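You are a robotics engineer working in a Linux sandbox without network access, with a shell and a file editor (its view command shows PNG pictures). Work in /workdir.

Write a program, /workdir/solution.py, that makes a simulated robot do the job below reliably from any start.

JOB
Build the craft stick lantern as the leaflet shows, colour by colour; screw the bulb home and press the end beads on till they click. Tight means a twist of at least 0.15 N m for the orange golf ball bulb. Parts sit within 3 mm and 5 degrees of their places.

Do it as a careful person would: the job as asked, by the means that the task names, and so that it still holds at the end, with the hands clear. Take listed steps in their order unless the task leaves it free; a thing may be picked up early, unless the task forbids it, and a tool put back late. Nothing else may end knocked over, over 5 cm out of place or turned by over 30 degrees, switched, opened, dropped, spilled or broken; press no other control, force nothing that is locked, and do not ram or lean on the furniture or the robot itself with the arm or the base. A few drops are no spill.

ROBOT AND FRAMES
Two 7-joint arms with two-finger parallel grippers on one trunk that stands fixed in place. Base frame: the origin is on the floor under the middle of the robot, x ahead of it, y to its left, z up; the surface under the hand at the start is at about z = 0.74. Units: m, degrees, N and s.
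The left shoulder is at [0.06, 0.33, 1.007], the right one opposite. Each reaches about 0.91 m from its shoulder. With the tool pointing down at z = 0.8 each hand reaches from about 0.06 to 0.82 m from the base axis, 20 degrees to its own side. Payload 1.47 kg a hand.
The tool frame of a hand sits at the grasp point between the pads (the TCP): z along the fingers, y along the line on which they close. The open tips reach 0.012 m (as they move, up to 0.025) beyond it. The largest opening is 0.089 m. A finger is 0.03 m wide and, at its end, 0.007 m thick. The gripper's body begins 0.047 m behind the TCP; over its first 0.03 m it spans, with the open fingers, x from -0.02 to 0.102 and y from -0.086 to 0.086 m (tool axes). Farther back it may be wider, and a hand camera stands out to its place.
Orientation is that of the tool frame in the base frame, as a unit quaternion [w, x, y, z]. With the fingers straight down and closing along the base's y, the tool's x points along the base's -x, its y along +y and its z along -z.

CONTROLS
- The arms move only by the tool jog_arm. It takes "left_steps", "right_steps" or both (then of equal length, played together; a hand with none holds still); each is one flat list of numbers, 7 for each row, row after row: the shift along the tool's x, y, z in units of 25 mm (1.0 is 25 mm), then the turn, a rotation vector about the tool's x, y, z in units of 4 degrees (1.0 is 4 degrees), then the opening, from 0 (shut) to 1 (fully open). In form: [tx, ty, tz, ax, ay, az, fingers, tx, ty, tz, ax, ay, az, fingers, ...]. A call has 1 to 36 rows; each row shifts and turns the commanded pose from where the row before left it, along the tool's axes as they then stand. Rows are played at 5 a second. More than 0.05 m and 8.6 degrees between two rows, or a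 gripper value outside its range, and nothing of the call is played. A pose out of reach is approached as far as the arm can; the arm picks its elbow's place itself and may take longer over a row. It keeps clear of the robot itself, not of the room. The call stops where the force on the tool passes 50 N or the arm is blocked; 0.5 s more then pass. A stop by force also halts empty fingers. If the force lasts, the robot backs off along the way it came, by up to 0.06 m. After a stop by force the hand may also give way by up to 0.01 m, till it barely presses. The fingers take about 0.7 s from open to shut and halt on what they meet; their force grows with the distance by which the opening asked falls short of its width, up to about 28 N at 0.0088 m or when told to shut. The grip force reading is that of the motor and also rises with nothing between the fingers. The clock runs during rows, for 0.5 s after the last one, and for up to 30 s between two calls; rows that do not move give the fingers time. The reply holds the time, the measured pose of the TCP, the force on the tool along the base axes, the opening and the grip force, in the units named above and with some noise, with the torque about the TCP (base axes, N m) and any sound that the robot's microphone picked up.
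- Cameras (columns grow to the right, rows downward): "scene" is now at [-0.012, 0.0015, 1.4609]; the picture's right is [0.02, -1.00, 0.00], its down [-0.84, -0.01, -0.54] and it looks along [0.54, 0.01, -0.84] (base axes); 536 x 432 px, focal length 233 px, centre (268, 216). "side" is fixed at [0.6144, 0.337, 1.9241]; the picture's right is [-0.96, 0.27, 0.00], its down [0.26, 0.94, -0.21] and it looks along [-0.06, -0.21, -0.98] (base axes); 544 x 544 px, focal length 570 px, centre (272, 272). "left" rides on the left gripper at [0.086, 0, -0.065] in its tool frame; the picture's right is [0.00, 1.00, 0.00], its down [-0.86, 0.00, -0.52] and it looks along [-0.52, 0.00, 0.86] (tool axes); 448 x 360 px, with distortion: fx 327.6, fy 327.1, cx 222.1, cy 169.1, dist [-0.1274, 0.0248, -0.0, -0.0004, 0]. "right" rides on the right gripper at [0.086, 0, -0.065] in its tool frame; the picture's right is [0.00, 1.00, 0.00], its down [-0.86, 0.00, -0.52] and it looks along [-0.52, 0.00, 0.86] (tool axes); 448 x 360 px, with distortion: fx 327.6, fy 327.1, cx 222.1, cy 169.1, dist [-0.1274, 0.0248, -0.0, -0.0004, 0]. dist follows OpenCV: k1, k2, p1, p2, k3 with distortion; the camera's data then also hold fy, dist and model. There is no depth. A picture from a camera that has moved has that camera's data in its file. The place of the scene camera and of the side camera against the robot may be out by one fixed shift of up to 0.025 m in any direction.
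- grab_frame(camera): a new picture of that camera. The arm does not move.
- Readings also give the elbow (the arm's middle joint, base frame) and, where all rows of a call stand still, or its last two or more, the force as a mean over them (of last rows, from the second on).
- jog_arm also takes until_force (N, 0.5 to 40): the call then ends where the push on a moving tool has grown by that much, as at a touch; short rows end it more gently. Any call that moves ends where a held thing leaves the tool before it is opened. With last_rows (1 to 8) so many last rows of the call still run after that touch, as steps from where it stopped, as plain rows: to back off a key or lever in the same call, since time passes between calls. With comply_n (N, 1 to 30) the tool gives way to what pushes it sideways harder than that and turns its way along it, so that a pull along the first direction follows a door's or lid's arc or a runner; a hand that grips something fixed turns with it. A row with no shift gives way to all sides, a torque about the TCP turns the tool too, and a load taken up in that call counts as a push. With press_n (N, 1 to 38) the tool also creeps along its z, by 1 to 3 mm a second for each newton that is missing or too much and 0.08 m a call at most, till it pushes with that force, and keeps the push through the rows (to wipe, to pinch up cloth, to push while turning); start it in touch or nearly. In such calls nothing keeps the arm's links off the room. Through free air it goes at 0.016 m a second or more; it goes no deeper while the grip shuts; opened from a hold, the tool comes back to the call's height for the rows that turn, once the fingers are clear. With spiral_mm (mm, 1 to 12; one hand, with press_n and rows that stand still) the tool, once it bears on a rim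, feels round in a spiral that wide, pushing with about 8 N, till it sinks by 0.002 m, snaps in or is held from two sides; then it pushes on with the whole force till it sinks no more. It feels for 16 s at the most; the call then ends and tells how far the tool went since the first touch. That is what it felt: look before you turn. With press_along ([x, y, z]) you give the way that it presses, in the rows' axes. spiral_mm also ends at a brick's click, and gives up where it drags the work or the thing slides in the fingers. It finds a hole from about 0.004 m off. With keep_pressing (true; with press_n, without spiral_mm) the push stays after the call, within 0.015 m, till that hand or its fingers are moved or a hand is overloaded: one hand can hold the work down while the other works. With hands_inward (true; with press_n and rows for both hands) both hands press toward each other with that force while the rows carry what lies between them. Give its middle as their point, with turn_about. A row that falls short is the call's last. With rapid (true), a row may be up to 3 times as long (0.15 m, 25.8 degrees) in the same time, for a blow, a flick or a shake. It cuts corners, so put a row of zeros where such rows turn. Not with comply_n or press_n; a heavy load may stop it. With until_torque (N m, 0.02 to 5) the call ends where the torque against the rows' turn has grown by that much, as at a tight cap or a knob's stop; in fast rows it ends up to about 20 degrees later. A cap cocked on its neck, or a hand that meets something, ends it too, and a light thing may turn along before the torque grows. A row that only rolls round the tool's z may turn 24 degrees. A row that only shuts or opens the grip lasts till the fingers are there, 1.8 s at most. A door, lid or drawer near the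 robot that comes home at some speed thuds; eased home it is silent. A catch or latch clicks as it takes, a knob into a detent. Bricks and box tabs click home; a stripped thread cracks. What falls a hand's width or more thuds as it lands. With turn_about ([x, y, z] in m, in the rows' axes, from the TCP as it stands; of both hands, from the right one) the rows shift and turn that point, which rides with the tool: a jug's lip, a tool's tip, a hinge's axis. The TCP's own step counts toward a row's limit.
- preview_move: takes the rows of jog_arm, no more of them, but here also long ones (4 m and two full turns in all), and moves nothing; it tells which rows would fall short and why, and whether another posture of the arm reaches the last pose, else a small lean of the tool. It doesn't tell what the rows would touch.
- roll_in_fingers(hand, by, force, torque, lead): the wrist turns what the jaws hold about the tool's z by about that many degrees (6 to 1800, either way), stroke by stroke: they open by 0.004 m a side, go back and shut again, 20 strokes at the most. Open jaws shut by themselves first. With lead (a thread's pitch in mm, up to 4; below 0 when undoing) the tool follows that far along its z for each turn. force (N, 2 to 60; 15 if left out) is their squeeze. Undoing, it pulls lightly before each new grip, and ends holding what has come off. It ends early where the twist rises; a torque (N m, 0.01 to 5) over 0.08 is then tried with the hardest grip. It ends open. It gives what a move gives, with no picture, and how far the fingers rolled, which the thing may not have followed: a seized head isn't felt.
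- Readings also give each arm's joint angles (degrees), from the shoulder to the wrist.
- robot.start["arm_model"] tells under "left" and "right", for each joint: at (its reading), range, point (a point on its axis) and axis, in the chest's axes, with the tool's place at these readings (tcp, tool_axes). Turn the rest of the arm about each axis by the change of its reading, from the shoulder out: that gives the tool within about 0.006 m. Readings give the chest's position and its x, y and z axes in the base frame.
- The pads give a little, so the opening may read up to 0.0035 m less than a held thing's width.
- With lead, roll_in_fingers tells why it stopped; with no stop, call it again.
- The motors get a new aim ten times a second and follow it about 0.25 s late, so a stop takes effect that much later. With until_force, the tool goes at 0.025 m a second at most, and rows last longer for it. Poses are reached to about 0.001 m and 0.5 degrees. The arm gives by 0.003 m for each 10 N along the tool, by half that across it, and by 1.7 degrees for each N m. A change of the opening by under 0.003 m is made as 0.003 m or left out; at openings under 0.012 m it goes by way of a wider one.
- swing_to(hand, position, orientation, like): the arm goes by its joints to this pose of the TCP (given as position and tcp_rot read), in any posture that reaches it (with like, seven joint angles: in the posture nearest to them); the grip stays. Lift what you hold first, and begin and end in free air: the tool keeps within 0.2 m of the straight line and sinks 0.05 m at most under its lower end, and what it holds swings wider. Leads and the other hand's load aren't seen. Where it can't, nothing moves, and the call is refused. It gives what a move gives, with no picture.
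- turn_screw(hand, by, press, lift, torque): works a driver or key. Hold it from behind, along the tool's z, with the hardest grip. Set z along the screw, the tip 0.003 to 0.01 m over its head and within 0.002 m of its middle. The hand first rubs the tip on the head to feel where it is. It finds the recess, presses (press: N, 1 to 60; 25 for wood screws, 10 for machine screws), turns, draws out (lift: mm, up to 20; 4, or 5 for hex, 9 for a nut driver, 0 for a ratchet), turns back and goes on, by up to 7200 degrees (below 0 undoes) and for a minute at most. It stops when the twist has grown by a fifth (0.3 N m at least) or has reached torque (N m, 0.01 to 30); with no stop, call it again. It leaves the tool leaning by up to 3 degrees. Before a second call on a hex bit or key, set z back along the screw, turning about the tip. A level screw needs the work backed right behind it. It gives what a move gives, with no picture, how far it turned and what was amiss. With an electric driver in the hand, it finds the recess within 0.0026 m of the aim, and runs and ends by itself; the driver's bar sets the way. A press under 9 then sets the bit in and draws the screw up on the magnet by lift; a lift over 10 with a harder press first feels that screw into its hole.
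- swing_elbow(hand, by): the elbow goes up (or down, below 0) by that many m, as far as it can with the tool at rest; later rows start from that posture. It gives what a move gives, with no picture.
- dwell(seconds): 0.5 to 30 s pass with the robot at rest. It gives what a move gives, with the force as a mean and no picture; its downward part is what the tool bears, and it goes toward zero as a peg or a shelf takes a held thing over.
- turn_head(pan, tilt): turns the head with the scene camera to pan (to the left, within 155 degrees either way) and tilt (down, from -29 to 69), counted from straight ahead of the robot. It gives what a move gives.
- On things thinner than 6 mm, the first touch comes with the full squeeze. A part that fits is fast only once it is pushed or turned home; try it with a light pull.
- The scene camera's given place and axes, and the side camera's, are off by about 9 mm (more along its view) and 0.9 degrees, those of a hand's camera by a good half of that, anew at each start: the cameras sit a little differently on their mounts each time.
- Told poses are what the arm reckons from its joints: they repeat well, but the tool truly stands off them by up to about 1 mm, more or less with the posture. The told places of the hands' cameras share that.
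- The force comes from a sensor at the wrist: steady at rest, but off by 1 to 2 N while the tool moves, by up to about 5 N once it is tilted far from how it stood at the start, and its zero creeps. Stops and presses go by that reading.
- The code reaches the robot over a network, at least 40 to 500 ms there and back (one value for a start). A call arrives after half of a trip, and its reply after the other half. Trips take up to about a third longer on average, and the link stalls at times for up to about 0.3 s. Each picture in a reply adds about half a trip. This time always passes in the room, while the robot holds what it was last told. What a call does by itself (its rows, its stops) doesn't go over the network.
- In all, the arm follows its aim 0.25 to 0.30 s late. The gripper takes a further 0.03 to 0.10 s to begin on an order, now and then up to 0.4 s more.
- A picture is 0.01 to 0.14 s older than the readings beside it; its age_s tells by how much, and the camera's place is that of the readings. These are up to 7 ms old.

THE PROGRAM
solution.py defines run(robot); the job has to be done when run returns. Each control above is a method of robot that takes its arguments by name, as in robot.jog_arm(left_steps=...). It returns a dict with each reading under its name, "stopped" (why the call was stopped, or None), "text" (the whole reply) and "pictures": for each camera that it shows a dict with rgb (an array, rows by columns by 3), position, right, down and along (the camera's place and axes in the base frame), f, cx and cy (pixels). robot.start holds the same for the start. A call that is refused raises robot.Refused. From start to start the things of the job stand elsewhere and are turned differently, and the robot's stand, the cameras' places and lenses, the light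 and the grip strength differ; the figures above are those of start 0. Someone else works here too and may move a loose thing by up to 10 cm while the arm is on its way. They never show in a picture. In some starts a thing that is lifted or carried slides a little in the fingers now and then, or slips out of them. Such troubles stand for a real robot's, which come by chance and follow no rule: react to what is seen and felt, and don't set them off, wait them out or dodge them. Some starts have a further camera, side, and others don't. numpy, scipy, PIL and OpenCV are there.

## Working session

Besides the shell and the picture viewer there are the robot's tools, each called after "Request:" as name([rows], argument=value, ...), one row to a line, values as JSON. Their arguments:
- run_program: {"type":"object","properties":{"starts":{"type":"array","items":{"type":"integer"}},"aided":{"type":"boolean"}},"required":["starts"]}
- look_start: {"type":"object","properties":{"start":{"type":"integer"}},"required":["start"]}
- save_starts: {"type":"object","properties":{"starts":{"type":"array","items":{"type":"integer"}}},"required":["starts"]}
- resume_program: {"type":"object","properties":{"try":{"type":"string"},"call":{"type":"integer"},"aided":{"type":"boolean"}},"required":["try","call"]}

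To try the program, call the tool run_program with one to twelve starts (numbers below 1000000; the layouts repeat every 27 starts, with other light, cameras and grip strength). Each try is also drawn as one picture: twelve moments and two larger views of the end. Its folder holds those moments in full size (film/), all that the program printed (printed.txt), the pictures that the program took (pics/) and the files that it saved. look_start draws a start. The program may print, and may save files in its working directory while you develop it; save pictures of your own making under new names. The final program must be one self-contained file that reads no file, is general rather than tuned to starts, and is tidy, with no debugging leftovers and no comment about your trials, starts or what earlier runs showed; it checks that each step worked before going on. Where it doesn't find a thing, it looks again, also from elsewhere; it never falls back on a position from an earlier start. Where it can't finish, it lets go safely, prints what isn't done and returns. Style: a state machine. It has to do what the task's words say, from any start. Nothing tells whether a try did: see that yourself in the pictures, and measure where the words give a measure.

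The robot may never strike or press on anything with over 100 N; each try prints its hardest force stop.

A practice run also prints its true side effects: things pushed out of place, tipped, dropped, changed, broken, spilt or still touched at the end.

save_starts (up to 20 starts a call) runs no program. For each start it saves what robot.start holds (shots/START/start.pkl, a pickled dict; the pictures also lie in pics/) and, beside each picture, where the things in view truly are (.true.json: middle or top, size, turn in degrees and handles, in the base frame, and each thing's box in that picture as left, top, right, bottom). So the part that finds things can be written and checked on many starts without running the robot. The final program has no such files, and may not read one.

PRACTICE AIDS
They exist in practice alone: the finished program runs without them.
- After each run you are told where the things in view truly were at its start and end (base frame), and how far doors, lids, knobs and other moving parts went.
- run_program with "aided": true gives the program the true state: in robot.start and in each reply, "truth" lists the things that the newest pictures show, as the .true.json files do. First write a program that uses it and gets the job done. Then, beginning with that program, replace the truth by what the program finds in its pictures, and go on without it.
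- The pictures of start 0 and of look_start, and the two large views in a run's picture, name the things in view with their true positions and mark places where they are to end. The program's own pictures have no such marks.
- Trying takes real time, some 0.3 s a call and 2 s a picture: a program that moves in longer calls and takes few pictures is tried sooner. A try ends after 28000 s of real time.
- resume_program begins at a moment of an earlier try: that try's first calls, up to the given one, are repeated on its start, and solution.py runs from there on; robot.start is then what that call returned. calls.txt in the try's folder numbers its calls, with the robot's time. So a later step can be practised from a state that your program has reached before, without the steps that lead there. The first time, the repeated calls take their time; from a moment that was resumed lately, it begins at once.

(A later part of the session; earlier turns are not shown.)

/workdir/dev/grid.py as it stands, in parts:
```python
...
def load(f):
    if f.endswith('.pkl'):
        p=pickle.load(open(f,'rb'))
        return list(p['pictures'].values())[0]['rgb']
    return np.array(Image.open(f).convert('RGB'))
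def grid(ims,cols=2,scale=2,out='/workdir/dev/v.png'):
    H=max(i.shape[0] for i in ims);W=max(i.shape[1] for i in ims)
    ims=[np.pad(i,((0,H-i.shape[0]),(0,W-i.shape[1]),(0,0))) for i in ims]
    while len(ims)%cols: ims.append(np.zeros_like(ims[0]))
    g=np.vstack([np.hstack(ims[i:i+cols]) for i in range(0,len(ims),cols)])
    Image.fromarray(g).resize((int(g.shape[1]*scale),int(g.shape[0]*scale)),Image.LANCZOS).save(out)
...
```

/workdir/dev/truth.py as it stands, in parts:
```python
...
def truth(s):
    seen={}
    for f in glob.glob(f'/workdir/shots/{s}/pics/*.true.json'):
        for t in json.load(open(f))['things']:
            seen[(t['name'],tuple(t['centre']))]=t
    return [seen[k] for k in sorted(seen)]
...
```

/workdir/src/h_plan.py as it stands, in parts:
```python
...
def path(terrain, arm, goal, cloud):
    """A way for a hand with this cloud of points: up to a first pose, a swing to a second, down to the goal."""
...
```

```bash
cd /workdir && python - <<'E'
import pickle,numpy as np,sys,cv2,os
sys.path.insert(0,'dev'); from truth import truth; from grid import grid
ims=[]
for s in range(27):
    p=pickle.load(open(f'shots/{s}/start.pkl','rb')); b=[t for t in truth(s) if 'base' in t['name']][0]
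    sl=[t['centre'] for t in truth(s) if 'slat' in t['name']]
    print(s,b['centre'][:2],'slat y',round(min(c[1] for c in sl),2),round(max(c[1] for c in sl),2),np.round(p['left_position'],2),np.round(p['right_position'],2),'side' in p['pictures'])
    if s in (0,12,14,23,19,2):
        c=p['pictures']['scene']
        x,y=np.meshgrid(np.arange(1.3,0.1,-0.004),np.arange(1.1,-1.0,-0.004),indexing='ij'); P=np.dstack([x,y,x*0+0.74])-c['position']
        z=P@c['along']; u=P@c['right']/z*c['f']+c['cx']; v=P@c['down']/z*c['f']+c['cy']
        im=cv2.remap(c['rgb'],u.astype('f'),v.astype('f'),1)
        for yy in np.arange(-1,1.1,0.2): cv2.line(im,(int((1.1-yy)/0.004),0),(int((1.1-yy)/0.004),8),(255,0,255)); cv2.putText(im,'%.1f'%yy,(int((1.1-yy)/0.004)-10,20),0,0.35,(255,0,255))
        for xx in np.arange(0.2,1.3,0.2): cv2.putText(im,'-%.1f'%xx,(0,int((1.3-xx)/0.004)+3),0,0.35,(255,0,255))
        cv2.putText(im,str(s),(480,280),0,0.7,(255,0,255)); ims.append(im)
grid(ims,3,1)
E
```

```text
0 [0.51, 0.067] slat y -0.19 0.41 [0.31 0.65 1.04] [ 0.48 -0.13  1.  ] True
1 [0.499, 0.003] slat y -0.24 0.36 [0.37 0.14 1.09] [ 0.46 -0.66  1.01] True
2 [0.512, -0.074] slat y -0.36 0.27 [0.45 0.12 1.03] [ 0.33 -0.63  1.1 ] True
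3 [0.55, -0.041] slat y -0.34 0.28 [0.48 0.22 1.01] [ 0.42 -0.2   1.06] True
4 [0.481, 0.051] slat y -0.24 0.35 [0.42 0.2  1.09] [ 0.38 -0.57  1.08] True
5 [0.496, 0.045] slat y -0.26 0.42 [0.4  0.24 1.06] [ 0.47 -0.65  1.01] True
6 [0.509, 0.0] slat y -0.26 0.35 [0.43 0.18 1.01] [ 0.46 -0.66  1.  ] True
7 [0.519, -0.136] slat y -0.36 0.29 [0.44 0.14 1.03] [ 0.41 -0.22  1.1 ] True
8 [0.558, -0.074] slat y -0.37 0.24 [0.44 0.15 1.01] [ 0.42 -0.2   1.06] True
9 [0.546, 0.082] slat y -0.19 0.38 [0.41 0.22 1.1 ] [ 0.39 -0.56  1.09] True
10 [0.534, 0.007] slat y -0.26 0.35 [0.43 0.18 1.07] [ 0.46 -0.66  1.07] True
11 [0.573, -0.007] slat y -0.29 0.31 [0.43 0.18 1.07] [ 0.46 -0.24  1.  ] True
12 [0.485, -0.121] slat y -0.34 0.3 [0.38 0.09 1.08] [ 0.38 -0.26  1.1 ] True
13 [0.498, 0.098] slat y -0.19 0.47 [0.41 0.35 1.06] [ 0.4  -0.53  1.1 ] True
14 [0.554, 0.166] slat y -0.14 0.47 [0.29 0.66 1.04] [ 0.41 -0.53  1.09] True
15 [0.553, -0.049] slat y -0.36 0.26 [0.44 0.14 1.05] [ 0.33 -0.62  1.1 ] True
16 [0.483, 0.03] slat y -0.27 0.35 [0.4  0.23 1.1 ] [ 0.47 -0.64  1.03] True
17 [0.504, 0.106] slat y -0.26 0.43 [0.43 0.35 1.01] [ 0.46 -0.08  1.02] True
18 [0.529, -0.051] slat y -0.29 0.32 [0.44 0.14 1.03] [ 0.4  -0.23  1.03] True
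19 [0.633, 0.035] slat y -0.3 0.37 [0.26 0.55 1.04] [ 0.47 -0.65  1.01] True
20 [0.529, 0.124] slat y -0.3 0.48 [0.39 0.26 1.1 ] [ 0.45 -0.1   1.02] True
21 [0.513, -0.033] slat y -0.34 0.27 [0.43 0.18 1.05] [ 0.49 -0.23  1.  ] True
22 [0.549, 0.056] slat y -0.24 0.36 [0.45 0.24 1.02] [ 0.42 -0.18  1.06] True
23 [0.536, -0.063] slat y -0.36 0.28 [0.45 0.12 1.04] [ 0.6  -0.25  1.  ] True
24 [0.571, -0.031] slat y -0.34 0.33 [0.43 0.16 1.04] [ 0.42 -0.18  1.08] True
25 [0.545, -0.104] slat y -0.34 0.3 [0.44 0.14 1.04] [ 0.45 -0.24  1.07] True
26 [0.521, 0.019] slat y -0.28 0.35 [0.49 0.21 0.99] [ 0.46 -0.66  1.01] True
```

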